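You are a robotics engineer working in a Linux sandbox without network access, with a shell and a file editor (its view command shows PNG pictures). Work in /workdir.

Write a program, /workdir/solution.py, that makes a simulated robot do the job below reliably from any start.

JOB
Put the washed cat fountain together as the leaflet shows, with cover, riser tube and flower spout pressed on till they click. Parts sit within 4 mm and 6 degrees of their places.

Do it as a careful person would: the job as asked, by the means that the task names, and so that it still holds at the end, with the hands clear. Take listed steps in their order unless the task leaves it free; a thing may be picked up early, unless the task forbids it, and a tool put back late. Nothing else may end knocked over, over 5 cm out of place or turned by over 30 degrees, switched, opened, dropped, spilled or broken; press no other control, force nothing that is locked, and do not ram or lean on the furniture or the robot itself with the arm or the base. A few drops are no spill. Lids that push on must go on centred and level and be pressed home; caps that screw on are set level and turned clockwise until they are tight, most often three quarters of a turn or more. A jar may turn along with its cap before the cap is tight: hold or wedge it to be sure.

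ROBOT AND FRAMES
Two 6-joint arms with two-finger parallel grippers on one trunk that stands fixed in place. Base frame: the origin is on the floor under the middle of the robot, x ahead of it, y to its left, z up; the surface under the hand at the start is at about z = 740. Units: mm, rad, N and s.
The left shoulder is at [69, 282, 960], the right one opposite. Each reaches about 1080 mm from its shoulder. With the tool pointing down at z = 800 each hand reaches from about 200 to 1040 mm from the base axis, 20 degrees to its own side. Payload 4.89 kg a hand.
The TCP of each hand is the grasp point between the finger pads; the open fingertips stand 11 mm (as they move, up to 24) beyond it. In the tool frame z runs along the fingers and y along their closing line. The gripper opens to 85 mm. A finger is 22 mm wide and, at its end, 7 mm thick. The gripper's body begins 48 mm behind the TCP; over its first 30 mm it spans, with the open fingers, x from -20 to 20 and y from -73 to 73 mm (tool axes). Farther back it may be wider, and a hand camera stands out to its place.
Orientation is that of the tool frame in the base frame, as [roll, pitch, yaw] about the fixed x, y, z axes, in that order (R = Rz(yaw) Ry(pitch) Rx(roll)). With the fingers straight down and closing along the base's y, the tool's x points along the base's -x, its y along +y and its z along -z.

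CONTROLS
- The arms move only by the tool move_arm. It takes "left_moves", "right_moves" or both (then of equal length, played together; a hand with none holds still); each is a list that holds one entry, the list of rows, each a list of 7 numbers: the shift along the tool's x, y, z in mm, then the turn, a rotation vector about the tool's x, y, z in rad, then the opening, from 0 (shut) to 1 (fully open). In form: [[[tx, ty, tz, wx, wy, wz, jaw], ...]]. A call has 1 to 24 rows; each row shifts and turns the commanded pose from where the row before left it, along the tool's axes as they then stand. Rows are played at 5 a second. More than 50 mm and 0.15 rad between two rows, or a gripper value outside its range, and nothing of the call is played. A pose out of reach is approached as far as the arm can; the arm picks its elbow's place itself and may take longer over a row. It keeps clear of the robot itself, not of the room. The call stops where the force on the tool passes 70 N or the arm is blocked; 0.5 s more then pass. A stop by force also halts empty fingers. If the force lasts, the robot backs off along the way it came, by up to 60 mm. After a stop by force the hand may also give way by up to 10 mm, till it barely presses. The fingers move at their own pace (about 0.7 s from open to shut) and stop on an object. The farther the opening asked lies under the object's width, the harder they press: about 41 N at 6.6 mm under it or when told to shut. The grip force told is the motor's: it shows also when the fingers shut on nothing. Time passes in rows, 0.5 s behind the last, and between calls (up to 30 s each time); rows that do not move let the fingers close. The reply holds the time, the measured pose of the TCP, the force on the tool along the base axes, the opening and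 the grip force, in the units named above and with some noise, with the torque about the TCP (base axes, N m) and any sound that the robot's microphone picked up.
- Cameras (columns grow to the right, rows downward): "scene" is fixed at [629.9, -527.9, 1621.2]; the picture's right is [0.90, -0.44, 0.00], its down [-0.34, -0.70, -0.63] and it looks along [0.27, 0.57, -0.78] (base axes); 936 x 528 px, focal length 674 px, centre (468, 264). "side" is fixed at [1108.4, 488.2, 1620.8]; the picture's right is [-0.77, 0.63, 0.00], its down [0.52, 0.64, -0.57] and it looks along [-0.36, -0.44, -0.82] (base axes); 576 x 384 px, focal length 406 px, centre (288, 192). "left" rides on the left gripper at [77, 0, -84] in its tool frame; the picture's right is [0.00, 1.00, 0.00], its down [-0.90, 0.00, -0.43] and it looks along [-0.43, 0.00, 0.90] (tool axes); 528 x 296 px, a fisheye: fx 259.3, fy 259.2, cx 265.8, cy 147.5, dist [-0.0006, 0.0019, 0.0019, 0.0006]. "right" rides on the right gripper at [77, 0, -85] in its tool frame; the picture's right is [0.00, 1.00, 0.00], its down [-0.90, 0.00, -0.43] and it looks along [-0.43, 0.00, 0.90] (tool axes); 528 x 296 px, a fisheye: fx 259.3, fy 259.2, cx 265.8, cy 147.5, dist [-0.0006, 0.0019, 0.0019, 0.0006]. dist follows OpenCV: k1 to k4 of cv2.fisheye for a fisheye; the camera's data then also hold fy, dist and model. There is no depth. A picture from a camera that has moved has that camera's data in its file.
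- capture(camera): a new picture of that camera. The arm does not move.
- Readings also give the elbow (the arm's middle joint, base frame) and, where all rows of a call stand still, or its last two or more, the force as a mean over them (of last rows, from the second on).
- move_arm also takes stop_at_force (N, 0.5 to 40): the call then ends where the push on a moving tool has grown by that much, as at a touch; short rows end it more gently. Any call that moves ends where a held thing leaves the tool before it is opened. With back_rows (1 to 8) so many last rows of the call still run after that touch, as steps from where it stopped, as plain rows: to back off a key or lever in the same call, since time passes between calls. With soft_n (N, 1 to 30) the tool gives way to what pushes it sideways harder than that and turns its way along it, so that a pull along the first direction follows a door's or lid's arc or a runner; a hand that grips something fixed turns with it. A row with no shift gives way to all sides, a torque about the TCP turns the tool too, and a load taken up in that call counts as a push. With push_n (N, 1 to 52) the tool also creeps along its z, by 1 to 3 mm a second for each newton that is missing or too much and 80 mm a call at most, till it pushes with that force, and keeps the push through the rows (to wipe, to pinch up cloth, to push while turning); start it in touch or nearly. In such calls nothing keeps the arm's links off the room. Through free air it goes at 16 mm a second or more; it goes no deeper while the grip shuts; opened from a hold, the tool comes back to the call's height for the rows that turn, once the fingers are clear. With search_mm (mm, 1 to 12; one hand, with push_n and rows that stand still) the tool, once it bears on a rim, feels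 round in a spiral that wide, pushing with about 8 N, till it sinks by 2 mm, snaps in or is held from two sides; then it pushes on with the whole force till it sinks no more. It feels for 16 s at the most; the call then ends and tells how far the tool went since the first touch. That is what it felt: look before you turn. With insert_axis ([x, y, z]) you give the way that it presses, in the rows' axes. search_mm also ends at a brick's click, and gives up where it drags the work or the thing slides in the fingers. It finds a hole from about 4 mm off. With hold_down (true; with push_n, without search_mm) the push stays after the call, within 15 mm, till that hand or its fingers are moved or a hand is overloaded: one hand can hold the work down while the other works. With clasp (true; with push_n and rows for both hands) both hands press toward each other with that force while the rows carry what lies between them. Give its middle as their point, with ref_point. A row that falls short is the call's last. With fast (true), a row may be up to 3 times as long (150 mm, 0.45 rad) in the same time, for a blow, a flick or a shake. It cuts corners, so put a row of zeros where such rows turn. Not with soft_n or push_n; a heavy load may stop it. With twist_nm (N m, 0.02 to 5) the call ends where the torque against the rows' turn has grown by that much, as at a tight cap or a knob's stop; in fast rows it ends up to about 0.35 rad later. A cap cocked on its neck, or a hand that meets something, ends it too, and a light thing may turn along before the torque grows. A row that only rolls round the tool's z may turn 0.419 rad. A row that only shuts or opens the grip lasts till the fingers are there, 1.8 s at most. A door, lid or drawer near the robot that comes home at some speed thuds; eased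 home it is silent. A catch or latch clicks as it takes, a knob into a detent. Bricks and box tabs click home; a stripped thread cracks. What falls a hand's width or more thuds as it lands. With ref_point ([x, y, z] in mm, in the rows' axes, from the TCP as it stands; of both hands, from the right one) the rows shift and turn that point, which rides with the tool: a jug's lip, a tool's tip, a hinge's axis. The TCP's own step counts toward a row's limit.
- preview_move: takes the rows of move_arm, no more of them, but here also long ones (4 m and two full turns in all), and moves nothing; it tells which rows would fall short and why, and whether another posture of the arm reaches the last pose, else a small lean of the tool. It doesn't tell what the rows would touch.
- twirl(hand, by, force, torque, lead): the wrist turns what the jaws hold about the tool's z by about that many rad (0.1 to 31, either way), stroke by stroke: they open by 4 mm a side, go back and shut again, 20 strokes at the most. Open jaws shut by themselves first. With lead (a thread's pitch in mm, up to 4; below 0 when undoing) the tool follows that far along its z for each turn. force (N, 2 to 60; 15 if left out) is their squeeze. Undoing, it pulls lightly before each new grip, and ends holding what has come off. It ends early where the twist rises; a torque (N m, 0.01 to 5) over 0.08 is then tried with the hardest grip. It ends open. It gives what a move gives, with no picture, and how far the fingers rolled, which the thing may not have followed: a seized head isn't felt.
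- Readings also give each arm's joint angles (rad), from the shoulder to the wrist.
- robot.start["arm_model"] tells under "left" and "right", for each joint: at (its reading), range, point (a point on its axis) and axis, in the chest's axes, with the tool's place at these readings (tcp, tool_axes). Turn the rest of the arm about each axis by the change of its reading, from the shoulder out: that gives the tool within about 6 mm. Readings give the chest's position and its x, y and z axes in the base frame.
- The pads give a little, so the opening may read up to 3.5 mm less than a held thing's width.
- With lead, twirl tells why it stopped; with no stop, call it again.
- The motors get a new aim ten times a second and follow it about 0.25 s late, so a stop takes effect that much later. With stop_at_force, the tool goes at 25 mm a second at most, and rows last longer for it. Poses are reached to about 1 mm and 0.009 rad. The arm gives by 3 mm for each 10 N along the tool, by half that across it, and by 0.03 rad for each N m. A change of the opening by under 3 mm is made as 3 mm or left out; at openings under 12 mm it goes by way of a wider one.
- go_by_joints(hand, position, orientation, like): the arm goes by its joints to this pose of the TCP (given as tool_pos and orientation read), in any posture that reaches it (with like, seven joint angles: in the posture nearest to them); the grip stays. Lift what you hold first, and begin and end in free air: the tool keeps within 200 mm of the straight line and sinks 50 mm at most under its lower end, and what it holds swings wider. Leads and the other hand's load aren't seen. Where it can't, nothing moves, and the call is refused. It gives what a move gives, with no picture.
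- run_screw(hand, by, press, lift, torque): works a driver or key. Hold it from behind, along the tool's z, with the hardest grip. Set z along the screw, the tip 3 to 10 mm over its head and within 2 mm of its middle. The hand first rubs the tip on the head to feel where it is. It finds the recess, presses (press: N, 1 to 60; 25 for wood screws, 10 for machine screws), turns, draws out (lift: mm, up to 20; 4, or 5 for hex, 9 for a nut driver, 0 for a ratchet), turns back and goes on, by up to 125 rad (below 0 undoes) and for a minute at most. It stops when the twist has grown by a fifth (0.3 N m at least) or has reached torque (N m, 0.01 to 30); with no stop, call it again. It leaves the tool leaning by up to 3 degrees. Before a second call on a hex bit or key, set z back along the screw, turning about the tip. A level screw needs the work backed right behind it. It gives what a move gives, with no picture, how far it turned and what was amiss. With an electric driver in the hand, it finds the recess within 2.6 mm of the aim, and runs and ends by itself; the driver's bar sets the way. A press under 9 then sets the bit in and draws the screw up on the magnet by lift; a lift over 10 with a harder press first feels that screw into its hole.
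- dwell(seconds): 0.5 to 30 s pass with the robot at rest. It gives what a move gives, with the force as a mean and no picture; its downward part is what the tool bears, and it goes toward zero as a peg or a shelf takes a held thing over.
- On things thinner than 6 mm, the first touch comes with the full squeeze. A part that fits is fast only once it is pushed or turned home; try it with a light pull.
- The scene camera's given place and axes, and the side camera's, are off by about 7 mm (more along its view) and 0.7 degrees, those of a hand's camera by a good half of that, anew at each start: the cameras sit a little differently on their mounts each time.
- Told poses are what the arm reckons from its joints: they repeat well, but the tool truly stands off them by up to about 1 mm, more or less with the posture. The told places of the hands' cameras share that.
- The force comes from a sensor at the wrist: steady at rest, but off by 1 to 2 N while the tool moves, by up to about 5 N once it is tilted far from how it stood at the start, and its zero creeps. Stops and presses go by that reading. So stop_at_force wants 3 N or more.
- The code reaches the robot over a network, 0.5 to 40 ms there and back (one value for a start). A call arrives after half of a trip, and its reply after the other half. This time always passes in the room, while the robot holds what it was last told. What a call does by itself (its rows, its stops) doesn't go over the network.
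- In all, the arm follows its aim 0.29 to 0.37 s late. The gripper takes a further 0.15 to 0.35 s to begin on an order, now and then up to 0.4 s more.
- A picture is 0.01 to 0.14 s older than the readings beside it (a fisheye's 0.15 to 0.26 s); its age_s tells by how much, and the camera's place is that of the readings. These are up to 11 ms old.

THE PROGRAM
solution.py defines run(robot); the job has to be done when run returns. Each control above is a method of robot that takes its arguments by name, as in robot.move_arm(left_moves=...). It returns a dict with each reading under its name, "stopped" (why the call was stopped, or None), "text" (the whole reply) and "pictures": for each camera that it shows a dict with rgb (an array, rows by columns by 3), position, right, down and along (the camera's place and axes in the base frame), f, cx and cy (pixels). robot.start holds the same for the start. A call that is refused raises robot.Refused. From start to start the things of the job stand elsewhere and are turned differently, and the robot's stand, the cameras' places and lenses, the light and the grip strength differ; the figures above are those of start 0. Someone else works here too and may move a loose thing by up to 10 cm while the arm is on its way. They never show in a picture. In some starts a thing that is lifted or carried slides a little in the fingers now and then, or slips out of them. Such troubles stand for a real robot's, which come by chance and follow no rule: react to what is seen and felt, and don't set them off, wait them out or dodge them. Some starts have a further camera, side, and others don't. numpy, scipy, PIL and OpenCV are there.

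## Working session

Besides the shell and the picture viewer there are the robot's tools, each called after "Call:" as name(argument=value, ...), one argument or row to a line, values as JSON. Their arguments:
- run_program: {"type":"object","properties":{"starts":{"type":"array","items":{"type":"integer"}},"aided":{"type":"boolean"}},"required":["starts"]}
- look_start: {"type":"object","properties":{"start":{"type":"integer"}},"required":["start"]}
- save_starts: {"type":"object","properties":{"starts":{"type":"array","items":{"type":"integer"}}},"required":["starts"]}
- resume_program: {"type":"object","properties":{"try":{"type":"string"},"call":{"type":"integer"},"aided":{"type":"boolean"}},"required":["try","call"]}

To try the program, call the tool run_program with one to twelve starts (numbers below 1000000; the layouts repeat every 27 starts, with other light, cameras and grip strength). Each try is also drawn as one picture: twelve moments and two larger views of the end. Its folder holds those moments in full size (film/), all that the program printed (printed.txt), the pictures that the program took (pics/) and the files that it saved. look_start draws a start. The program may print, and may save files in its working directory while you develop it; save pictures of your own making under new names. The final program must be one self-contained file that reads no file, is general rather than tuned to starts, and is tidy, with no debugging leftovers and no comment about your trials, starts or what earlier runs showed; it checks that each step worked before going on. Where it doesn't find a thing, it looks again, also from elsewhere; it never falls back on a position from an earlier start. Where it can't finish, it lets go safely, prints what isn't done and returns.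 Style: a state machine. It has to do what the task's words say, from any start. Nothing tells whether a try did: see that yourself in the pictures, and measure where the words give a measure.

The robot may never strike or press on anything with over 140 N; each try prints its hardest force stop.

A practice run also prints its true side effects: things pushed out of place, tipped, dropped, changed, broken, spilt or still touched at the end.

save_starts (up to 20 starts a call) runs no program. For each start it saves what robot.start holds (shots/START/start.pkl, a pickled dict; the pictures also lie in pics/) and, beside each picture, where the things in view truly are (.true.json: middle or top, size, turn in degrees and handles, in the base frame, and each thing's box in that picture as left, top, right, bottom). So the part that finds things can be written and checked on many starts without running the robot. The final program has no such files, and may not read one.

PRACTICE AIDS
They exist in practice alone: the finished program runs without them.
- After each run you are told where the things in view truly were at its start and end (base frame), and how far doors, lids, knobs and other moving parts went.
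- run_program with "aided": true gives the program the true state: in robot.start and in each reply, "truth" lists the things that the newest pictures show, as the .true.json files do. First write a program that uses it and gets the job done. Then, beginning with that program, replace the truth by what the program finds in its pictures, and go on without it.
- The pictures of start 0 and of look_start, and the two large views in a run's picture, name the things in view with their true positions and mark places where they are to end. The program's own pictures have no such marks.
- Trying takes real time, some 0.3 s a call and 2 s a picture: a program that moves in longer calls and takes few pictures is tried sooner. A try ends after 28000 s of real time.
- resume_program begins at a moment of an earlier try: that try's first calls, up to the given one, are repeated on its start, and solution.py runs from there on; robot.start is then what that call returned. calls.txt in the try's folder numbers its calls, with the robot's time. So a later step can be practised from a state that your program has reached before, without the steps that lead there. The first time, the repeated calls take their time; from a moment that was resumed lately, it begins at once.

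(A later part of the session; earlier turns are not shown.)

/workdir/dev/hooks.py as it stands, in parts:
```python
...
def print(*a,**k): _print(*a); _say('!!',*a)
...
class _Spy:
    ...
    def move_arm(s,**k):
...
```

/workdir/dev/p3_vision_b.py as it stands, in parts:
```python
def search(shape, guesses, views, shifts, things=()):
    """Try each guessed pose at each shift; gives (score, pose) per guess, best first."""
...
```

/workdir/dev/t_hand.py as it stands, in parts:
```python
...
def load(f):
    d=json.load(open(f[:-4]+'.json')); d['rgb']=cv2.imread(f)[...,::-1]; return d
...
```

```bash
cd /workdir; ls runs | tail -5; cat runs/029*/printed.txt | cut -c1-900; echo; sed -n 108,122p runs/028_start18/calls.txt | cut -c1-300; grep -n "" runs/028_start18/log.txt | sed -n '/RECOVER/,+6p' | cut -c1-420 | head -60
```

```text
028_start4
028_start7
028_start8
028_start9
029_start18
{'left_tool_pos': [753.9, -6.2, 920.3], 'left_orientation': [-3.135, 1.182, -2.365], 'left_contact_force': [-1.0, -1.0, 0.3], 'left_mean force': [-1.1, -0.94, 0.48], 'left_wrist_torque': [0.06, -0.05, 0.01], 'left_width': 0.0, 'left_finger_force': 34.7, 'left_joint angles': [0.66, 0.988, 0.0, 1.161, 2.484, 2.728, 1.211], 'left_elbow': [336.0, 197.0, 1193.9], 'right_tool_pos': [498.3, -449.7, 1068.9], 'right_joint angles': [-0.377, -0.161, 0.0, 1.908, 1.747, 1.571, -0.38]}
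every row is in reach
t: 242.7
left_tool_pos: [753.9, -6.2, 920.2]
left_orientation: [-3.135, 1.182, -2.365]
left_contact_force: [-1.0, -0.8, 0.6]
left_mean force: [-1.0, -1.09, 0.29]
left_wrist_torque: [0.01, 0.0, -0.01]
left_width: 0.0
left_finger_force: 34.8
left_joint angles: [0.66, 0.99, 0.0, 1.161, 2.484, 2.728, 1.211]
left_elbow: [336.0, 197.0, 1193.9]

t: 245.5
left_tool_pos: [907.7, 102.7, 840.8]
left_orientation: [-1.773, 1.005, -0.707]
left_contact_force: [177.5, 14.7, 146.6]
left_mean force: [4.66, -0.33, -4.84]
left_wrist_torque: [-7.17, 6.82, 4.61]
left_width: 20.3
left_finger_force: 0.0
left_joint angles: [0.469, 1.686, 0.0, 0.141, 2.34, 3.011, 1.604]
left_elbow: [433.0, 222.0, 910.9]
right_tool_pos: [489.5, -452.0, 1072.3]
right_orientation: [3.14, 0.01, -3.138]
right_contact_force: [-1.7, -0.8, 1.2]
right_mean force: [0.64, -0.41, -0.15]
right_wrist_torque: [0.08, -0.13, -0.01]
right_width: 85.3
right_finger_force: 0.0
right_joint angles: [-0.379, -0.164, 0.0, 1.909, 1.749, 1.569, -0.382]
right_elbow: [-1.9, -387.9, 1379.2]
left joints allow a turn about the tool's z of: [2.793, -1.571]
the left forearm leant on something, up to 511 N
chest position: [-6.8, -1.7, 959.8]
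chest axes: [[1.0, -0.0006, 0.0075], [0.0006, 1.0, 0.0021], [-0.0075, -0.0021, 1.0]]
heard: snap
hardest press of base, trunk or arm so far: 190 N
stops so far: 1, the hardest at 497 N
stopped in row 1 (left hand): the force on the tool passed its limit at 497 N (the readings are from after the stop); the commanded pose is now the measured one

108 226.6 s move_arm
109 228.2 s move_arm
110 229.9 s move_arm
111 231.6 s move_arm
112 236.9 s move_arm
113 236.9 s capture
114 238.8 s move_arm
115 240.1 s move_arm
116 241.6 s move_arm
117 245.3 s move_arm
163:RECOVER [riser tube] t=240 real 585 left [753.8  -6.3 859.5  44.1  67.7]
164:      move t=241.6 4 {} p [753.8  -6.2 920.3] F [-1.  -1.   0.3] w 0.0 []
165:      move t=245.3 2 {} p [894.3  76.2 884.3] F [348.6 -75.4  96.1] w 28.3 ['the left forearm leant on something, up to 179 N', 'heard: snap', 'hardest press of base, trunk or arm so far: 119 N', 'stops so far: 1, the hardest at 489 N', 'stopped in row 1 (left hand): the force on the tool passed its limit at 489 N (the readings are from after the stop); the commanded pose is now the measured one']
166:    LOSE riser tube
167:FIND [riser tube] t=245 real 600 left [894.3  76.2 884.3  60.6  82.5]
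168:!! find: row 1 steps farther than a row can; nothing moved
169:RECOVER [riser tube] t=245 real 607 left [894.3  76.2 884.3  60.6  82.5]
171:RECOVER [riser tube] t=245 real 607 left [894.3  76.2 884.3  60.6  82.5]
172:!! recover: row 1 steps farther than a row can; nothing moved
173:RECOVER [riser tube] t=245 real 607 left [894.3  76.2 884.3  60.6  82.5]
174:!! recover: row 1 steps farther than a row can; nothing moved
175:RECOVER [riser tube] t=245 real 607 left [894.3  76.2 884.3  60.6  82.5]
176:!! recover: row 1 steps farther than a row can; nothing moved
177:RECOVER [riser tube] t=245 real 607 left [894.3  76.2 884.3  60.6  82.5]
179:RECOVER [riser tube] t=245 real 608 left [894.3  76.2 884.3  60.6  82.5]
180:!! recover: row 1 steps farther than a row can; nothing moved
181:STOP [riser tube] t=245 real 608 left [894.3  76.2 884.3  60.6  82.5]
182:!! stop: row 1 steps farther than a row can; nothing moved
183:!! Not fitted: riser tube, dish, filter ring, flower spout
184:END t=245 real 608 pics 33
```

```bash
cd /workdir; python - <<'E'
import pickle,numpy as np
np.set_printoptions(precision=3,suppress=True,linewidth=200)
d=pickle.load(open('runs/028_start18/dbg.pkl','rb'))
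m=d['start']['arm_model']['left']
for k,v in m.items(): print(k,np.array(v))
print(d['start']['text'])
E
cat runs/02[3-8]*/log.txt | grep -o "\['.*'\]" | sed 's/[0-9.-]\+/N/g' | sort | uniq -c | sort -rn | cut -c1-330 | head -50
```

```text
at [-0.218  0.302  0.     1.524  1.825  1.57  -0.217]
range [[-2.967  2.967]
 [-1.658  1.955]
 [ 0.     0.   ]
 [ 0.035  2.862]
 [-1.152  4.765]
 [-2.967  2.967]
 [-3.054  3.054]]
point [[ 60.  420.    0. ]
 [ 89.8 285.3   0. ]
 [ 89.8 285.3   0. ]
 [184.8 440.4 405.8]
 [555.3 522.3 307.1]
 [582.7 398.3 307.1]
 [680.3 419.8 207.1]]
axis [[ 0.     0.    -1.   ]
 [-0.216  0.976  0.   ]
 [ 0.     0.     0.   ]
 [-0.216  0.976  0.   ]
 [ 0.216 -0.976  0.   ]
 [ 0.976  0.216 -0.   ]
 [ 0.     0.001  1.   ]]
slides [False False False False False False False]
tcp [680.3 419.8  65. ]
tool_axes [[-1.    -0.     0.   ]
 [-0.     1.    -0.001]
 [ 0.    -0.001 -1.   ]]
t: 0.0
left_tool_pos: [680.4, 419.6, 1025.1]
left_orientation: [-3.141, 0.0, -3.142]
left_contact_force: [-0.1, 0.1, 0.0]
left_wrist_torque: [-0.02, -0.02, 0.0]
left_width: 85.3
left_finger_force: 0.1
left_joint angles: [-0.218, 0.302, 0.0, 1.524, 1.826, 1.571, -0.218]
left_elbow: [185.0, 439.9, 1366.2]
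right_tool_pos: [555.3, -74.5, 1033.2]
right_orientation: [3.14, -0.002, -3.142]
right_contact_force: [0.2, 0.1, 0.0]
right_wrist_torque: [-0.01, 0.03, -0.01]
right_width: 85.3
right_finger_force: 0.1
right_joint angles: [0.384, 0.26, 0.0, 1.557, 1.815, 1.569, 0.384]
right_elbow: [158.0, -373.1, 1371.1]
chest position: [-0.1, 0.1, 959.8]
chest axes: [[1.0, -0.0002, 0.0], [0.0002, 1.0, 0.0], [0.0, 0.0, 1.0]]
    236 ['stopped in row N (left hand): the force on the tool changed ']
    154 ['stopped in row N (left hand): the force on the tool changed']
    151 ['hardest press of base, trunk or arm so far: N N', 'stops so far: N']
    146 ['heard: snap']
     86 ['stopped in row N (right hand): the force on the tool change']
     44 ['stopped in row N (right hand): the force on the tool changed']
     16 ['the left tool went since the first touch: [N, N, N]', 'stopped in row N (left hand): it sank and bears again, or is held from two sides; the commanded pose is now the measured one']
     11 ['stopped in row N (left hand): the held thing left the tool; the commanded pose is now the measured one']
      7 ['hardest press of base, trunk or arm so far: N N', 'stops so far: N', 'stopped in row N (left hand): the force on the tool changed ']
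      4 ['the left tool went since the first touch: [N, N, N]']
      4 ['stopped in row N (right hand): the held thing left the tool; the commanded pose is now the measured one']
      3 ['heard: snap', 'hardest press of base, trunk or arm so far: N N', 'stops so far: N']
      3 ['hardest press of base, trunk or arm so far: N N', 'stops so far: N', 'stopped in row N (left hand): the force on the tool changed']
      2 ['the right tool went since the first touch: [N, N, N]']
      2 ['the right tool went since the first touch: [N, N, N]', 'stopped in row N (right hand): it sank and bears again, or is held from two sides; the commanded pose is now the measured one']
      2 ['the left forearm leant on something, up to N N', 'hardest press of base, trunk or arm so far: N N', 'stops so far: N', 'stopped in row N (left hand): the arm was blocked (forearm on something outside); the commanded pose is now the measured one']
      1 ['the left tool went since the first touch: [N, N, N]', 'heard: snap', 'stopped in row N (left hand): it sank and bears again, or is held from two sides; the commanded pose is now the measured one']
      1 ['the left forearm leant on something, up to N N', 'stops so far: N']
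      1 ['the left forearm leant on something, up to N N', 'stops so far: N', 'stopped in row N (left hand): the arm was blocked (forearm on something outside); the commanded pose is now the measured one']
      1 ['the left forearm leant on something, up to N N', 'heard: snap', 'hardest press of base, trunk or arm so far: N N', 'stops so far: N, the hardest at N N', 'stopped in row N (left hand): the force on the tool passed its limit at N N (the readings are from after the stop); the commanded pose is now the measured one']
      1 ['the left forearm leant on something, up to N N', 'hardest press of base, trunk or arm so far: N N', 'stops so far: N']
      1 ['heard: thud', 'stopped in row N (right hand): the held thing left the tool; the commanded pose is now the measured one']
      1 ['hardest press of base, trunk or arm so far: N N', 'stops so far: N', 'stopped in row N (right hand): the force on the tool change']
```

```bash
cd /workdir; sed -n 150,165p runs/028_start18/log.txt | cut -c1-260; cat dev/lib.py | head -60; cat dev/sub.py
```

```text
      move t=224.6 2 {} p [773.2 227.2 796.3] F [ 0.4 -0.3  0.4] w 29.1 []
    examine [31] riser tube 0.84 seen 1.00 at [748.  201.6 757.5] tilt 89.6 yaw 45 ERR [-1.4 -1.6 -0.4] tilt 90
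GRASP [riser tube] t=225 real 554 left [773.2 227.2 796.3  45.1 -22.3]
      move t=226.6 3 {} p [773.  227.1 796.3] F [ 0.5 -0.4  0.5] w 29.1 []
      move t=228.2 5 {'stop_at_force': 5.0} p [772.6 227.5 777.3] F [ 0.  -0.8  0.9] w 29.1 []
      move t=229.9 2 {} p [772.6 227.5 777.3] F [ 0.2 -0.3  0.9] w 15.6 []
      move t=231.6 5 {} p [772.2 227.1 856.8] F [ 0.2 -0.4  0.9] w 15.6 []
    width 15.6
CARRY [riser tube] t=232 real 565 left [772.2 227.1 856.8  45.2 -22.1]
      move t=236.9 23 {} p [717.1  32.4 859.1] F [-1.2 -0.7  0.3] w 15.6 []
!! TEST: opened on the riser tube in carry
      move t=240.1 2 {} p [753.8  -6.3 859.5] F [-1.5 -1.1  0.7] w 0.0 ['stopped in row 2 (left hand): the held thing left the tool; the commanded pose is now the measured one']
!! carry: the riser tube left the fingers
RECOVER [riser tube] t=240 real 585 left [753.8  -6.3 859.5  44.1  67.7]
      move t=241.6 4 {} p [753.8  -6.2 920.3] F [-1.  -1.   0.3] w 0.0 []
      move t=245.3 2 {} p [894.3  76.2 884.3] F [348.6 -75.4  96.1] w 28.3 ['the left forearm leant on something, up to 179 N', 'heard: snap', 'hardest press of base, trunk or arm so far: 119 N', 'stops so far: 1, the hardest at 489 N', 'stopped in row 1 (left
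import pickle, sys, glob, json, time, os
if os.path.exists('/workdir/v/m.png'): os.remove('/workdir/v/m.png')
for f in sorted(glob.glob('/workdir/dev/p[0-9]*.py')): exec(compile(open(f).read(),f,'exec'))
np.set_printoptions(precision=2,suppress=True,linewidth=160)
def overlay(view,shape,pose,half=None,sc=4,things=(),size=360,draw=True):
    c=view.project(pose.apply(shape.middle)); 
    if half is None: half=1.15*shape.radius*view.focal[0]/np.linalg.norm(view.pose.p-pose.apply(shape.middle))
    sc=size/2/half
    M=np.array([[sc,0,size/2-sc*c[0]],[0,sc,size/2-sc*c[1]]])
    im=cv2.warpAffine((255*(view.rgb/255)**0.75).astype(np.uint8),M,(size,size),flags=cv2.INTER_CUBIC)[...,::-1].copy()
    if draw:
        o=Outline(shape,pose,view,things)
        if len(o.points):
            px,n=o.in_picture(pose)
            for p,ct in zip(px*sc+M[:,2],o.contrasts): cv2.circle(im,tuple(int(round(v*8)) for v in p),8,(0,0,255) if ct else (255,255,0),-1,cv2.LINE_AA,3)
    return im
def grid(ims,cols,out='/workdir/v/m.png'):
    h=max(i.shape[0] for i in ims); w=max(i.shape[1] for i in ims)
    M=np.zeros((-(-len(ims)//cols)*h,cols*w,3),np.uint8)
    for k,i in enumerate(ims): M[k//cols*h:k//cols*h+i.shape[0],k%cols*w:k%cols*w+i.shape[1]]=i
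    cv2.imwrite(out,M)
SH={'fountain basin':BASIN,'fountain pump':PUMP,'pump impeller':IMPELLER,'impeller cover':COVER,'riser tube':TUBE,'drinking dish':DISH,'carbon filter ring':RING,'flower spout':FLOWER}; TN={v:k for k,v in SH.items()}
def hand_spheres(w): return np.vstack([finger_spheres(w),PALM_SPHERES])
def load_survey(s,fixed=False):
    st,log,T=pickle.load(open(f'/workdir/data/survey{s}.pkl','rb'))
    M={c:Mount() for c in ('left','right','scene','side')}
    vs=[View(p,M[c],carried(hand_spheres(85),np.array([o[c+'_tool_pos']]),Rotation.from_euler('xyz',o[c+'_orientation']).as_matrix()[None])[0]) if c in('left','right') else View(p,M[c]) for c,p,o in log if fixed or c in('left','right')]
    return vs,T,M
def load_run(folder):
    d=pickle.load(open(f'/workdir/runs/{folder}/dbg.pkl','rb')); M={s:Mount() for s in d['mounts']}
    for s in M: M[s].error=d['mounts'][s]
    vs=[]
    for n,v in enumerate(d['views']):
        p,R=v['told']
        pic=dict(rgb=v['rgb'],position=p,right=R[:,0],down=R[:,1],along=R[:,2],f=v['focal'][0],fy=v['focal'][1],cx=v['centre'][0]+.5,cy=v['centre'][1]+.5,dist=v['fisheye'],model='fisheye')
        ld=v['load'] and (PN[v['load'][0]].shape,Pose(*v['load'][1:]))
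        w=View(pic,M[v['side']],v['blockers'],ld); w.n=n; w.truth=v['truth']; w.state=v['state']; w.tool=Pose(*v['tool']); w.width=v['width']; w.loadname=v['load'] and v['load'][0]; vs.append(w)
    return vs,d
PN={p.name:p for p in SH.values()}
def load_near(name):
    out=[]
    for r,rgb,(p,R),f,c,dist,bl,Q,size in pickle.load(open('/workdir/data/near.pkl','rb'))[name]:
        v=View(dict(rgb=rgb,position=p,right=R[:,0],down=R[:,1],along=R[:,2],f=f[0],fy=f[1],cx=c[0]+.5,cy=c[1]+.5,dist=dist,model='fisheye'),Mount(),bl); v.size=size; v.run=r; out.append((v,Pose(*Q)))
    return out
def world_at(d,n):
    "the world as it was when view n was first examined"
    e=next(e for e in d['log'] if n in e[4][-1:])
    w=World(); w.board=Pose(*d['board']); w.leaflet=Pose(*d['leaflet']); w.poses={PN[k]:Pose(*q) for k,q in e[8].items()}; return w
def fmt(part,m,t):
    if m.pose is None: return 'none'
    h=m.pose.apply(part.shape.hull); return '%.2f ev %.0f tilt %.0f/%s err %s'%(m.score,m.evidence,m.pose.tilt,t['tilt'],m.pose.apply(part.shape.middle)-t['centre'])
def sub(p,a,b):
    p='/workdir/dev/'+p; s=open(p).read(); assert s.count(a)==1,(p,a,s.count(a)); open(p,'w').write(s.replace(a,b))
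def between(p,a,b,new):
    "replace from marker a up to (not including) marker b; b=None: to the end"
    p='/workdir/dev/'+p; s=open(p).read(); assert s.count(a)==1,(p,a,s.count(a)); i=s.index(a); j=len(s) if b is None else s.index(b,i+1)
    open(p,'w').write(s[:i]+new+s[j:])
```

```bash
cd /workdir; cat > solution.py <<'E'
def run(robot):
    for j in (0.15,0.3,0.45,0.6,0.7,0.8,0.9,1.0):
        r=robot.move_arm(left_moves=[[[0]*6+[j]]*2])
        print(j,r['t'],r['left_joint angles'],r['left_tool_pos'],r['left_width'],r['stopped'],[l for l in r['text'].split('\n') if 'allow' in l])
        if r['stopped']: break
E
```

```text
(no output)
```

Call:
resume_program(
  try="028_start18",
  call=116,
  aided=true,
)

```text
start 18: the program ran to its end; ended at 248 s after 4 calls; force stops 1, the hardest at 197 N; side effects: spring basin is still touched; picture: runs/030_start18/film.png
truly, at the start (base frame, mm): fountain basin middle [769.0, 9.0, 779.0], turned -155.0 degrees; fountain pump middle [681.0, 205.0, 764.0], turned -60.0 degrees; pump impeller middle [689.0, 264.0, 765.0], turned -122.0 degrees; drinking dish middle [891.0, -241.0, 767.0], turned -153.0 degrees; carbon filter ring middle [946.0, 168.0, 758.0], turned 42.0 degrees; impeller cover middle [951.0, 36.0, 762.0], turned -76.0 degrees; riser tube middle [770.0, 222.0, 758.0], turned 47.0 degrees; flower spout middle [868.0, 351.0, 763.0], turned -24.0 degrees; drying board middle [864.0, 17.0, 749.0], turned -86.0 degrees
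truly, at the end (base frame, mm): fountain basin middle [769.0, 9.0, 779.0], turned -155.0 degrees; fountain pump middle [769.0, 8.0, 770.0], turned -155.0 degrees; drinking dish middle [891.0, -241.0, 767.0], turned -153.0 degrees; carbon filter ring middle [947.0, 168.0, 758.0], turned 42.0 degrees; impeller cover middle [769.0, 8.0, 795.0], turned -73.0 degrees; riser tube middle [769.0, 8.0, 827.0], turned -142.0 degrees; flower spout middle [869.0, 351.0, 763.0], turned -24.0 degrees; drying board middle [865.0, 17.0, 749.0], turned -86.0 degrees; cat fountain leaflet middle [1141.0, 38.0, 873.0], turned -86.0 degrees
0.15 243.3 [0.66, 0.99, 0.0, 1.161, 2.484, 2.728, 1.211] [753.9, -6.2, 920.3] 12.7 None ["left joints allow a turn about the tool's z of: [4.189, -1.745]"]
0.3 244.7 [0.66, 0.99, 0.0, 1.161, 2.484, 2.728, 1.211] [753.9, -6.2, 920.2] 26.0 None ["left joints allow a turn about the tool's z of: [2.793, -1.745]"]
0.45 246.2 [0.66, 0.99, 0.0, 1.161, 2.484, 2.728, 1.211] [753.9, -6.2, 920.3] 38.0 None ["left joints allow a turn about the tool's z of: [2.618, -1.745]"]
0.6 247.7 [0.6, 1.239, 0.0, 0.892, 2.651, 2.803, 1.21] [822.9, 11.6, 869.3] 40.8 stopped in row 1 (left hand): the force on the tool passed its limit at 197 N (the readings are from after the stop); the commanded pose is now the measured one ["left joints allow a turn about the tool's z of: [0.0, 0.0]"]
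```

```bash
cd /workdir; cat > dev/probe_base.py <<'E'
import numpy as np, pickle
from scipy.spatial.transform import Rotation as Ro
def fk(m,chest,q):
    T=np.eye(4)
    for i in range(7):
        a=np.array(m['axis'][i],float); 
        if not a.any(): continue
        a/=np.linalg.norm(a); p=np.array(m['point'][i],float)
        R=Ro.from_rotvec(a*(q[i]-m['at'][i])).as_matrix(); M=np.eye(4); M[:3,:3]=R; M[:3,3]=p-R@p; T=T@M
    R0=Ro.from_matrix(np.array(m['tool_axes']).T).as_matrix()
    return T[:3,:3]@np.array(m['tcp'])+T[:3,3]+chest, T[:3,:3]@R0
def rows(cur,poses,jaw=1.0):
    out=[]
    for p,R in poses:
        out.append([*map(float,(p-cur[0])@cur[1]),*map(float,Ro.from_matrix(cur[1].T@R).as_rotvec()),jaw]); cur=(p,R)
    return out
def now(r,s): return np.array(r[s+'_tool_pos']),Ro.from_euler('xyz',r[s+'_orientation']).as_matrix()
E
cat dev/probe_base.py > solution.py; cat >> solution.py <<'E'
def run(robot):
    s='left'; m=robot.start['arm_model'][s]; ch=np.array(robot.start['chest position']); cur=now(robot.start,s)
    for q4 in (1.2,2.48,3.2):
      for q6 in (0,1.2):
        qs=[[0,0.5,0,1.4,(q4+1.8)/2,1.57,q6/2],[0,0.5,0,1.4,q4,1.57,q6]]+[[0,0.5,0,1.4,q4,q5,q6] for q5 in np.arange(1.9,2.96,0.05)]
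        r=robot.preview_move(left_moves=[rows(cur,[fk(m,ch,q) for q in qs])])
        print(q4,q6,r['text'][:700],list(r.keys()))
    for q1 in (0.3,1.0):
        qs=[[q0,q1,0,1.4,2.3,1.57,0] for q0 in np.arange(0.3,1.45,0.05)]
        print(q1,robot.preview_move(left_moves=[rows(cur,[fk(m,ch,q) for q in qs])])['text'][:700])
E
```

```text
(no output)
```

Call:
run_program(
  starts=[0],
  aided=true,
)

```text
start 0: the program ran to its end; ended at 0 s after 8 calls; force stops 0; side effects: none; picture: runs/031_start0/film.png
truly, at the start (base frame, mm): fountain basin middle [737.0, 46.0, 779.0], turned -94.0 degrees; fountain pump middle [695.0, 228.0, 764.0], turned 104.0 degrees; pump impeller middle [754.0, 377.0, 765.0], turned 30.0 degrees; drinking dish middle [898.0, -222.0, 767.0], turned 18.0 degrees; carbon filter ring middle [940.0, 98.0, 758.0], turned -138.0 degrees; impeller cover middle [875.0, 214.0, 762.0], turned -51.0 degrees; riser tube middle [753.0, 191.0, 758.0], turned 94.0 degrees; flower spout middle [956.0, 346.0, 763.0], turned 49.0 degrees
truly, at the end (base frame, mm): fountain basin middle [737.0, 46.0, 779.0], turned -94.0 degrees; fountain pump middle [695.0, 228.0, 764.0], turned 104.0 degrees; pump impeller middle [754.0, 377.0, 765.0], turned 30.0 degrees; drinking dish middle [898.0, -222.0, 767.0], turned 18.0 degrees; carbon filter ring middle [940.0, 98.0, 758.0], turned -138.0 degrees; impeller cover middle [875.0, 214.0, 762.0], turned -51.0 degrees; riser tube middle [753.0, 191.0, 758.0], turned 94.0 degrees; flower spout middle [956.0, 346.0, 763.0], turned 49.0 degrees
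1.2 0 every row is in reach ['stopped', 'text', 'every row is in reach', 'truth', 'pictures']
1.2 1.2 left hand would fall short: row 18, 19, 20, 21, 22, 23, 24 (row 18: the arm would meet the robot's body; short by 11.0 mm and 0.052 rad; no clear posture reaches the last pose from here; it does with the tool turned by [-0.07, -0.052, -0.244] rad about the base axes) ['stopped', 'text', 'left hand would fall short', 'truth', 'pictures']
2.48 0 every row is in reach ['stopped', 'text', 'every row is in reach', 'truth', 'pictures']
2.48 1.2 left hand would fall short: row 16, 17, 18, 19, 20, 21, 22, 23, 24 (row 16: the arm would meet the robot's body; short by 3.0 mm and 0.017 rad; no clear posture reaches the last pose from here; it does with the tool turned by [0.052, -0.052, -0.244] rad about the base axes) ['stopped', 'text', 'left hand would fall short', 'truth', 'pictures']
3.2 0 every row is in reach ['stopped', 'text', 'every row is in reach', 'truth', 'pictures']
3.2 1.2 left hand would fall short: row 17, 18, 19, 20, 21, 22, 23, 24 (row 17: the arm would meet the robot's body; short by 6.0 mm and 0.017 rad; no clear posture reaches the last pose from here; it does with the tool turned by [-0.209, 0.052, 0.157] rad about the base axes) ['stopped', 'text', 'left hand would fall short', 'truth', 'pictures']
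0.3 left hand would fall short: row 6, 7, 8, 9, 10, 11, 12, 13, 14, 15, 16, 17, 18, 19, 20, 21, 22, 23 (row 6: the arm would meet the other arm; short by 38.0 mm and 0.052 rad; no clear posture reaches the last pose from here)
1.0 left hand would fall short: row 18, 19, 20, 21, 22, 23 (row 18: the arm would meet the robot's body; short by 6.0 mm and 0.0 rad; no clear posture reaches the last pose from here)
```

```bash
cd /workdir; cat dev/probe_base.py > solution.py; cat >> solution.py <<'E'
import re
def first(r):
    m=re.search(r'\(row (\d+): ([^;]*)',r['text']); return (int(m[1])-1,m[2]) if m else (None,'')
def run(robot):
    ch=np.array(robot.start['chest position']); r=robot.start
    for s,y in (('left',450),('right',-450)):
        cur=now(r,s); r=robot.move_arm(**{s+'_moves':[rows(cur,[(p,cur[1]) for p in np.linspace(cur[0],(500,y,1070),15)[1:]])]})
    out={}
    for s,sg in (('left',1),('right',-1)):
      m=robot.start['arm_model'][s]; cur=now(r,s); print(s,r[s+'_joint angles'])
      pv=lambda qs: first(robot.preview_move(**{s+'_moves':[rows(cur,[fk(m,ch,q) for q in qs])]}))
      for d in (1,-1):
        Q5=np.pi/2+d*np.arange(0.34,1.4,0.05)
        print('q5 dev limit, dir',d,'cols q6 -3..3')
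        for q4 in (0.3,0.8,1.3,1.8,2.3,2.8,3.3,3.8) if s=='left' else (1.3,2.3):
          line=[]
          for q6 in np.arange(-3,3.01,0.5):
            qs=[[0,0.5,0,1.4,(q4+1.8)/2,1.57,q6/2],[0,0.5,0,1.4,q4,1.57,q6]]+[[0,0.5,0,1.4,q4,q5,q6] for q5 in Q5]
            k,why=pv(qs); line.append('  -  ' if k is None else '%3.0f%s'%(np.degrees(abs(qs[k][5]-np.pi/2)),why[-2:]))
          print(q4,' '.join(line))
      print('q0 limit; cols q3')
      for q1 in (-0.2,0.2,0.5,0.8,1.0,1.2,1.4,1.6):
        line=[]
        for q3 in (0.3,0.7,1.1,1.5,1.9):
          qs=[[sg*q0,q1,0,q3,q1+q3,1.57,0] for q0 in np.arange(0.3,1.45,0.05)]
          k,why=pv(qs); line.append('  -  ' if k is None else '%3.0f%s'%(np.degrees(abs(qs[k][0])),why[-2:]))
        print(q1,' '.join(line))
E
grep -n "meet" runs/028_start8/log.txt | head -3 | cut -c1-400; grep -l "meet the" runs/*/log.txt
```

```text
181:      move t=302.6 18 {} p [ 698.2 -154.1  843.3] F [ 0.5  1.7 -3.7] w 17.2 ["left hand out of reach, approached as far as the arm can: row 16 (row 16: the arm would meet the robot's body; short by 5.0 mm and 0.035 rad)"]
182:      move t=303.4 4 {} p [ 698.4 -153.9  843.2] F [ 0.4  1.9 -3.6] w 17.2 ["left hand out of reach, approached as far as the arm can: row 1 (row 1: the arm would meet the robot's body; short by 19.0 mm and 0.017 rad)"]
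185:      move t=304.2 5 {} p [ 698.4 -153.9  852.6] F [ 0.5  1.7 -4. ] w 17.2 ["left hand out of reach, approached as far as the arm can: row 1 (row 1: the arm would meet the robot's body; short by 16.0 mm and 0.0 rad)"]
runs/023_start22/log.txt
runs/028_start8/log.txt
```

Call:
run_program(
  starts=[0],
  aided=true,
)

```text
start 0: the program ran to its end; ended at 18 s after 342 calls; force stops 0; side effects: none; picture: runs/032_start0/film.png
truly, at the start (base frame, mm): fountain basin middle [737.0, 46.0, 779.0], turned -94.0 degrees; fountain pump middle [695.0, 228.0, 764.0], turned 104.0 degrees; pump impeller middle [754.0, 377.0, 765.0], turned 30.0 degrees; drinking dish middle [898.0, -222.0, 767.0], turned 18.0 degrees; carbon filter ring middle [940.0, 98.0, 758.0], turned -138.0 degrees; impeller cover middle [875.0, 214.0, 762.0], turned -51.0 degrees; riser tube middle [753.0, 191.0, 758.0], turned 94.0 degrees; flower spout middle [956.0, 346.0, 763.0], turned 49.0 degrees
truly, at the end (base frame, mm): fountain basin middle [737.0, 46.0, 779.0], turned -94.0 degrees; fountain pump middle [695.0, 228.0, 764.0], turned 104.0 degrees; pump impeller middle [754.0, 377.0, 765.0], turned 30.0 degrees; drinking dish middle [898.0, -222.0, 767.0], turned 18.0 degrees; carbon filter ring middle [940.0, 98.0, 758.0], turned -138.0 degrees; impeller cover middle [875.0, 214.0, 762.0], turned -51.0 degrees; riser tube middle [753.0, 191.0, 758.0], turned 94.0 degrees; flower spout middle [956.0, 346.0, 763.0], turned 49.0 degrees; tea towel middle [350.0, 794.0, 882.0], its own corners [[175.0, 894.0, 880.0], [177.0, 890.0, 882.0], [183.0, 892.0, 883.0], [188.0, 892.0, 886.0]], 27% lying open
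left [-0.379, -0.157, 0.0, 1.902, 1.744, 1.569, -0.377]
q5 dev limit, dir 1 cols q6 -3..3
0.3   -    62dy  48dy  51dy  68dy   -     -     -    48dy  48dy  62dy   -     -  
0.8   -    65dy  62dy  68dy   -     -     -    68dy  62dy  65dy  77dy   -     -  
1.3   -    62dy  60dy  68dy   -     -     -    65dy  60dy  65dy  77dy   -     -  
1.8   -    60dy  60dy  65dy  80dy   -     -    62dy  60dy  62dy  74dy   -     -  
2.3   -    60dy  57dy  65dy  77dy   -     -    62dy  57dy  62dy  74dy   -     -  
2.8   -    60dy  57dy  62dy  77dy   -     -     -    60dy  62dy  74dy   -     -  
3.3   -    65dy  60dy  65dy  80dy   -     -    74dy  60dy  62dy  74dy   -     -  
3.8  71dy  65dy  62dy  68dy   -     -    74dy  65dy  62dy  65dy  77dy   -     -  
q5 dev limit, dir -1 cols q6 -3..3
0.3   -     -     -     -     -     -     -     -     -     -     -     -     -  
0.8   -     -     -     -     -     -     -     -     -     -     -     -     -  
1.3   -     -     -     -     -     -     -     -     -     -     -     -     -  
1.8   -     -     -     -     -     -     -     -     -     -     -     -     -  
2.3   -     -     -     -     -     -     -     -     -     -     -     -     -  
2.8   -     -     -     -     -     -     -     -     -     -     -     -     -  
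3.3   -     -     -     -     -     -     -     -     -     -     -     -     -  
3.8   -     -     -     -     -     -     -     -     -     -     -     -     -  
q0 limit; cols q3
-0.2   -     -    69dy  74dy  80dy
0.2  69dy  77dy  66rm  69rm   -  
0.5  66rm  69rm  69rm  63rm  63dy
0.8  72rm  60rm  69rm  66dy  63dy
1.0  57rm  72rm  66rm  69rm  54dy
1.2  52rm  69rm  72rm  63dy  52dy
1.4  72rm  72dy  66dy  72dy  63dy
1.6  72dy  72dy  74dy  66dy  60dy
right [-0.379, -0.155, 0.0, 1.901, 1.745, 1.569, -0.382]
q5 dev limit, dir 1 cols q6 -3..3
1.3   -    62dy  60dy  68dy   -     -     -    65dy  60dy  65dy  77dy   -     -  
2.3   -    57dy  57dy  65dy  77dy   -     -    62dy  57dy  62dy  74dy   -     -  
q5 dev limit, dir -1 cols q6 -3..3
1.3   -     -     -     -     -     -     -     -     -     -     -     -     -  
2.3   -     -     -     -     -     -     -     -     -     -     -     -     -  
q0 limit; cols q3
-0.2   -     -     -     -     -  
0.2   -     -     -     -     -  
0.5   -     -     -     -     -  
0.8   -     -     -     -     -  
1.0   -     -     -     -     -  
1.2   -     -     -     -     -  
1.4   -     -     -     -     -  
1.6   -     -     -     -     -
```

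```bash
cd /workdir; grep -B3 -A2 "meet the" runs/023_start22/log.txt | head -12 | cut -c1-300; echo; for s in 2 14; do grep -B6 -A3 "recover: the" runs/028_start$s/log.txt | cut -c1-260; echo; done;  grep -B12 -A3 "no clear way" runs/028_start15/log.txt | cut -c1-260; grep -B3 -A1 "leant" runs/02[5-8]*/log.txt | cut -c1-250
```

```text
CHOOSE [impeller] t=208 real 423 right [ 839.2 -320.2  858.2  -29.9   15.2]
    plan right grasp [  9.   13.6 315.  120.    0.    0. ] pick [ 858.1 -325.5  782.2  110.6  -60. ] cost 5.2 REGRASP
APPROACH [impeller] t=208 real 428 right [ 839.2 -320.2  858.2  -29.9   15.2]
      move t=222.4 22 {} p [ 858.1 -325.9  861.6] F [-0.4 -1.  -0.9] w 26.9 ["right hand out of reach, approached as far as the arm can: row 20 (row 20: the arm would meet the robot's body; short by 1.0 mm and 0.07 rad)"]
    examine [28] impeller 0.73 seen 1.00 at [ 865.5 -345.1  778.4] tilt 179.9 yaw -117 ERR [-0.5 -0.1 -1. ] tilt 180 dyaw -3
      move t=226.5 13 {'stop_at_force': 5.0} p [ 859.1 -325.3  803.8] F [ 0.1 -0.4 -0.7] w 26.9 []

      move t=654.2 17 {} p [739.4 -35.7 897.8] F [-0.2 -0.5 -0.6] w 51.8 []
!! TEST: opened on the flower spout in carry
      move t=658.4 2 {} p [735.1 -84.7 900.1] F [-1.  -0.5  5.8] w 0.0 []
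!! carry: the flower spout left the fingers
RECOVER [flower spout] t=658 real 1695 left [735.1 -84.7 900.1  -5.4  22.9]
      move t=659.3 3 {} p [735.  -84.8 916.1] F [-0.4 -0.7 -1.4] w 0.0 ['stopped in row 3 (left hand): the held thing left the tool; the commanded pose is now the measured one']
!! recover: the left arm was held up on its way
RECOVER [flower spout] t=659 real 1700 left [735.  -84.8 916.1  -5.4  22.8]
      move t=660.6 3 {} p [735.1 -84.6 921.1] F [-0.4 -0.5 -0.8] w 0.0 []
      move t=662.7 2 {} p [735.2 -84.7 921.3] F [ 0.1 -0.3 -0.8] w 85.1 []

      move t=717.0 12 {} p [768.9   7.3 897.1] F [-0.2  0.3  2.1] w 52.0 []
!! TEST: opened on the flower spout in carry
      move t=721.1 2 {} p [765.6 -42.6 898.3] F [0.  0.6 4.6] w 0.0 []
!! carry: the flower spout left the fingers
RECOVER [flower spout] t=721 real 1919 left [765.6 -42.6 898.3  -5.9   0. ]
      move t=721.9 3 {} p [766.1 -42.  917.7] F [-0.2  0.1  0.9] w 0.0 ['stopped in row 3 (left hand): the held thing left the tool; the commanded pose is now the measured one']
!! recover: the left arm was held up on its way
RECOVER [flower spout] t=722 real 1923 left [766.1 -42.  917.7  -5.9  -0.1]
      move t=723.1 3 {} p [766.  -42.3 923. ] F [0.5 0.2 1.4] w 0.0 []
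      move t=725.0 2 {} p [766.  -42.3 922.9] F [0.7 0.1 0.9] w 85.2 []

    examine [49, 50, 51] impeller 0.87 seen 0.13 at [743.7  36.  762.5] tilt 86.0 yaw 86 ERR [51.2  8.9 -6.7] tilt 180 dyaw -29
    examine [49, 50, 51] impeller 0.23 seen 0.42 at [1041.2 -211.9  756.5] tilt 86.1 yaw 167 ERR [ 337.3 -224.5  -12.7] tilt 180 dyaw -38
    examine [49, 50, 51] impeller 0.29 seen 0.43 at [1045.5 -213.5  756.5] tilt 86.0 yaw 177 ERR [ 338.1 -226.1  -12.8] tilt 180 dyaw -28
    examine [49, 50, 51] impeller 0.15 seen 0.70 at [1026.8 -198.9  756.5] tilt 86.0 yaw 142 ERR [ 328.7 -213.4  -12.7] tilt 180 dyaw 27
    examine [49, 50, 51] impeller 0.22 seen 0.61 at [1053.1 -166.8  746.9] tilt 85.9 yaw -1 ERR [ 347.3 -208.3  -22.3] tilt 180 dyaw -26
    examine [49, 50, 51] impeller 0.14 seen 0.84 at [1020.3 -153.   756.5] tilt 86.0 yaw 27 ERR [ 321.5 -193.   -12.8] tilt 180 dyaw 2
    leaning [50, 48, 51] impeller 0.48 seen 0.47 at [1062.3 -192.7  767.7] tilt 135.5 yaw -178 ERR [ 343.9 -220.8  -14.9] tilt 180 dyaw -23
CHOOSE [impeller] t=534 real 1202 right [722.8  35.4 946.2   0.2   0.2]
INSPECT [impeller] t=534 real 1202 right [722.8  35.4 946.2   0.2   0.2]
      move t=551.3 11 {} p [1004.4 -194.3  849.2] F [ 0.6  1.3 -0.5] w 85.0 []
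      move t=556.9 24 {} p [1013.1 -231.7  843.8] F [ 0.1  0.  -0.8] w 85.0 []
      move t=557.8 1 {} p [1012.8 -232.3  844. ] F [ 0.3 -0.2 -0.9] w 85.0 []
!! inspect: the right arm has no clear way
RECOVER [impeller] t=558 real 1240 right [1012.8 -232.3  844.  -135.   -30.5]
      move t=559.4 4 {} p [1013.5 -231.8  920.1] F [ 0.  -0.2 -0.8] w 85.0 []
      move t=560.5 2 {} p [1013.5 -231.9  920. ] F [ 0.4  0.4 -0.8] w 85.0 []
runs/025_start25/log.txt-    width 16.8
runs/025_start25/log.txt-SET_ASIDE [impeller] t=270 real 557 left [873.5 358.3 857.1 138.2  17.9]
runs/025_start25/log.txt-    in hand True shift [-0.5  0.5 -0.1] turn [ 0.   0.7 -0.2] ERR [-0.7  0.4  0.9] tilt 86 dyaw -1 NOMINAL [-0.1  0.5  0.5] 
runs/025_start25/log.txt:      move t=273.8 17 {} p [787.2 392.2 847.3] F [-1.6 -1.2  0.5] w 16.8 ['the left forearm leant on something, up to 52 N', 'stops so far: 1', 'stopped in row 16 (left hand): the arm was blocked (forearm on something outside
runs/025_start25/log.txt-!! set_aside: the left arm was held up on its way
runs/025_start25/log.txt-RECOVER [impeller] t=274 real 564 left [787.2 392.2 847.3 138.7 -57.5]
runs/025_start25/log.txt:      move t=275.4 5 {} p [787.2 393.  920. ] F [-1.8 -1.8  0.6] w 16.8 ['the left forearm leant on something, up to 11 N', 'stops so far: 1']
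runs/025_start25/log.txt-FIND [impeller] t=275 real 566 left [787.2 393.  920.  138.8 -57.3]
runs/025_start25/log.txt-SET_ASIDE [impeller] t=275 real 566 left [787.2 393.  920.  138.8 -57.3]
runs/025_start25/log.txt-    in hand True shift [ 0.1 -0.1  0.4] turn [ 0.1 -0.3 -0. ] ERR [ 1.2 -1.  -1.2] tilt 11 dyaw -1 NOMINAL [ 0.8 -0.7 -1.1] 
runs/025_start25/log.txt:      move t=277.6 5 {} p [782.4 384.4 889.2] F [-1.4 -1.2  0. ] w 16.8 ['the left forearm leant on something, up to 94 N', 'hardest press of base, trunk or arm so far: 45 N', 'stops so far: 2', 'stopped in row 4 (left hand):
runs/025_start25/log.txt-!! set_aside: the left arm was held up on its way
--
runs/025_start25/log.txt-FIND [impeller] t=279 real 575 left [782.8 384.1 920.7 139.1 -62.8]
runs/025_start25/log.txt-SET_ASIDE [impeller] t=279 real 575 left [782.8 384.1 920.7 139.1 -62.8]
runs/025_start25/log.txt-    in hand True shift [-0.5 -0.1 -0.2] turn [ 0.  -0.1  0.2] ERR [ 0.4 -0.2 -1.4] tilt 5 dyaw -1 NOMINAL [ 0.6 -0.4 -1.1] 
runs/025_start25/log.txt:      move t=280.4 5 {} p [779.5 387.9 890.5] F [-2.  -2.4 -0.4] w 16.8 ['the left forearm leant on something, up to 29 N', 'hardest press of base, trunk or arm so far: 45 N', 'stops so far: 3', 'stopped in row 3 (left hand):
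runs/025_start25/log.txt-!! set_aside: the left arm was held up on its way
runs/025_start25/log.txt-RECOVER [impeller] t=280 real 579 left [779.5 387.9 890.5 139.  -64.7]
runs/025_start25/log.txt:      move t=281.9 4 {} p [779.8 389.4 920.1] F [-2.  -1.6  0.2] w 16.8 ['the left forearm leant on something, up to 18 N', 'hardest press of base, trunk or arm so far: 45 N', 'stops so far: 3']
runs/025_start25/log.txt-FIND [impeller] t=282 real 581 left [779.8 389.4 920.1 139.  -64.7]
--
runs/028_start18/log.txt-!! carry: the riser tube left the fingers
runs/028_start18/log.txt-RECOVER [riser tube] t=240 real 585 left [753.8  -6.3 859.5  44.1  67.7]
runs/028_start18/log.txt-      move t=241.6 4 {} p [753.8  -6.2 920.3] F [-1.  -1.   0.3] w 0.0 []
runs/028_start18/log.txt:      move t=245.3 2 {} p [894.3  76.2 884.3] F [348.6 -75.4  96.1] w 28.3 ['the left forearm leant on something, up to 179 N', 'heard: snap', 'hardest press of base, trunk or arm so far: 119 N', 'stops so far: 1, the hardest
runs/028_start18/log.txt-    LOSE riser tube
```

```bash
cd /workdir/dev; cat t_plan.py t_flip.py; cat sum.py lg.sh
```

```text
exec(open('/workdir/dev/lib.py').read())
class R0: pass
def truth_world(s):
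    st,log,T=pickle.load(open(f'/workdir/data/survey{s}.pkl','rb'))
    w=World(); b=T['drying board']; w.board=Pose([*b['centre'][:2],740],turn(Z,b['yaw']))
    t=T.get('cat fountain leaflet'); 
    w.leaflet=Pose(np.array(t['centre'])+turn(Z,t['yaw'])@[0,-20,0],turn(Z,t['yaw'])@turn(X,60)) if t else w.board@resting(LEAFLET,turn(X,60),(0,262),0)
    vs,_,M=load_survey(s)
    for part in PLAINEST_FIRST:
        t=T[TN[part]]; c=np.array(t['centre'])
        if t['tilt']>20:
            for cc in ('left','right'):
                for it in range(2): fit(BOARD,w.board,[v for v in vs if v.mount is M[cc]],[.1,.1,.1,.01,.01,.3],mount=M[cc],reaches=(8,4,3))
            w.poses[part]=resting(part.shape,examine(part,c[:2],6,vs,w).pose.R,c[:2],float(w.floor(c[:2],part)))
        else: w.poses[part]=Pose([*c[:2],749.6 if t['foot_top_z'][0]>745 else 740],turn(Z,t['yaw']))
    r=R0(); r.start=st
    return w,[Hand(r,'left'),Hand(r,'right')]
def stored_world(s):
    b,l,ps,st=pickle.load(open('/workdir/data/worlds.pkl','rb'))[s]
    w=World(); w.board=Pose(*b); w.leaflet=Pose(*l); w.poses={PN[n]:Pose(*q) for n,q in ps.items()}
    r=R0(); r.start=st; return w,[Hand(r,'left'),Hand(r,'right')]
def describe(w,part,pl):
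    st,_=grasp_stances(w.poses[part],pl.grasp); return '%s p%.0f d%.0f r%.0f c%.1f'%(pl.hand.side[0],st[4],pl.grasp[4],pl.grasp[5],pl.cost)
def chainplan(w,part,hands,quiet=False):
    out=[]
    for k in range(4):
        pl=plan_fitting(part,hands,w)
        if pl: return '.' if quiet and not k and pl.cost<3 and not pl.grasp[5] else part.name[:3]+' '+' > '.join(out+['fit '+describe(w,part,pl)])
        pl=plan_regrasp(part,hands,w)
        if not pl: break
        out.append(describe(w,part,pl)+' to %.0f'%pl.goal.tilt); w.poses[part]=pl.goal
    return part.name[:3]+' '+' > '.join(out+['NONE'])
if __name__=='__main__' and sys.argv[0].endswith('t_plan.py'):
  for s in map(int,sys.argv[1:]):
    w,hands=stored_world(s); out=[]; t0=time.time()
    for part in LEAFLET_ORDER:
        out.append(chainplan(w,part,hands,True)); w.poses[part]=w.seat(part); w.mount(part)
    print(s,' | '.join(out),'t%.0f'%(time.time()-t0),flush=True)
exec(open('/workdir/dev/t_plan.py').read())
rng=np.random.default_rng(int(sys.argv[2]))
for s in map(int,sys.argv[2:]):
    w,hands=stored_world(s)
    for part in LEAFLET_ORDER:
        xy=w.poses[part].apply(part.shape.middle)[:2]
        for tilt,spin in part.rests if part.name[:3] in sys.argv[1] else ():
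            t0=time.time(); yaw=rng.uniform(-180,180)
            w.poses[part]=resting(part.shape,lying(yaw,tilt,spin),xy,float(w.floor(xy,part)))
            print(s,(tilt,spin),'yaw %.0f'%yaw,chainplan(w,part,hands),'t%.0f'%(time.time()-t0),flush=True)
        w.poses[part]=w.seat(part); w.mount(part)
import sys,glob,re
for f in sorted(glob.glob(f'/workdir/runs/{sys.argv[1]}_*/log.txt'),key=lambda f:int(re.findall(r'start(\d+)',f)[0])):
    L=open(f).read().split('\n'); print(f.split('/')[3],L[-2][:60])
    for i,l in enumerate(L):
        if l.startswith('!!') and 'put together' not in l: print('   ',i+1,l[:110])
        elif 'LOSE' in l or 'REGRASP' in l or 'since the first' in l: print('   ',i+1,re.sub(r'.*since the first touch','search',l.strip())[:70])
#!/bin/bash
# lg.sh run_start 'from regex' n [width] : log lines without plain moves
sed -n "/$2/,\$p" /workdir/runs/$1/log.txt | grep -v '^      move t=[0-9.]* [0-9]* {} .*\[\]$' | head -$3 | cut -c1-${4:-170}
```

```bash
cd /workdir; grep -h -B1 "left the fingers" runs/0[12]*/log.txt | grep -o " w [0-9.]*" | sort | uniq -c; cd dev; (python t_plan.py $(seq 0 13) > /tmp/a0.txt & python t_plan.py $(seq 14 26) > /tmp/a1.txt; wait); cat /tmp/a0.txt /tmp/a1.txt
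```

```text
    125  w 0.0
      1  w 15.2
      1  w 21.1
      1  w 24.9
      1  w 25.0
      1  w 25.3
      1  w 29.6
      2  w 32.6
      1  w 4.5
      1  w 40.4
      1  w 9.6
0 . | . | . | ris fit l p-22 d3 r0 c4.4 | . | . | . t5
1 . | . | . | . | . | . | . t6
2 . | . | . | . | . | . | . t6
3 . | . | . | ris fit l p-22 d3 r0 c4.3 | . | . | . t5
4 . | . | . | ris l p-0 d6 r0 c0.5 to 90 > fit r p22 d3 r0 c4.4 | . | . | . t5
5 . | . | . | ris fit l p22 d3 r0 c4.4 | . | . | . t4
6 . | imp fit l p34 d2 r0 c4.3 | cov fit r p22 d3 r0 c3.1 | ris l p-0 d6 r90 c0.5 to 90 > fit l p22 d3 r0 c4.4 | . | . | . t3
7 . | . | . | ris l p0 d6 r90 c0.6 to 90 > fit r p22 d3 r0 c4.4 | . | . | . t4
8 . | . | . | ris fit l p-22 d3 r0 c4.4 | . | . | . t5
9 . | . | . | . | . | . | . t4
10 . | . | cov fit l p30 d2 r0 c3.5 | ris fit l p22 d3 r0 c4.4 | . | . | . t5
11 . | . | . | ris fit l p-23 d3 r0 c4.5 | . | . | . t5
12 . | . | . | ris fit r p22 d3 r0 c4.4 | . | . | . t3
13 . | . | . | . | . | . | . t5
14 . | . | . | ris fit l p30 d2 r0 c4.5 | . | . | . t5
15 . | . | . | ris fit l p-22 d3 r0 c4.4 | . | . | . t4
16 . | . | . | ris fit l p22 d3 r0 c4.4 | . | . | . t4
17 . | . | . | ris fit l p-37 d0 r0 c4.5 | . | . | . t5
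18 . | . | . | ris fit l p-22 d3 r0 c4.3 | . | . | . t4
19 . | . | . | ris fit l p-23 d3 r0 c4.4 | . | . | . t5
20 . | . | . | ris fit l p23 d3 r0 c4.7 | . | . | . t4
21 . | . | . | ris fit l p-22 d3 r0 c4.4 | . | . | . t5
22 . | . | . | ris r p0 d6 r90 c0.5 to 90 > fit l p15 d3 r0 c5.9 | . | . | . t4
23 . | . | . | ris fit l p-22 d3 r0 c4.4 | . | . | . t4
24 . | . | . | ris fit l p-23 d3 r0 c4.3 | . | . | . t4
25 . | . | . | ris l p0 d6 r0 c0.7 to 90 > fit l p22 d3 r0 c4.4 | . | . | . t3
26 . | . | . | ris fit l p-38 d0 r0 c5.0 | . | . | . t4
```

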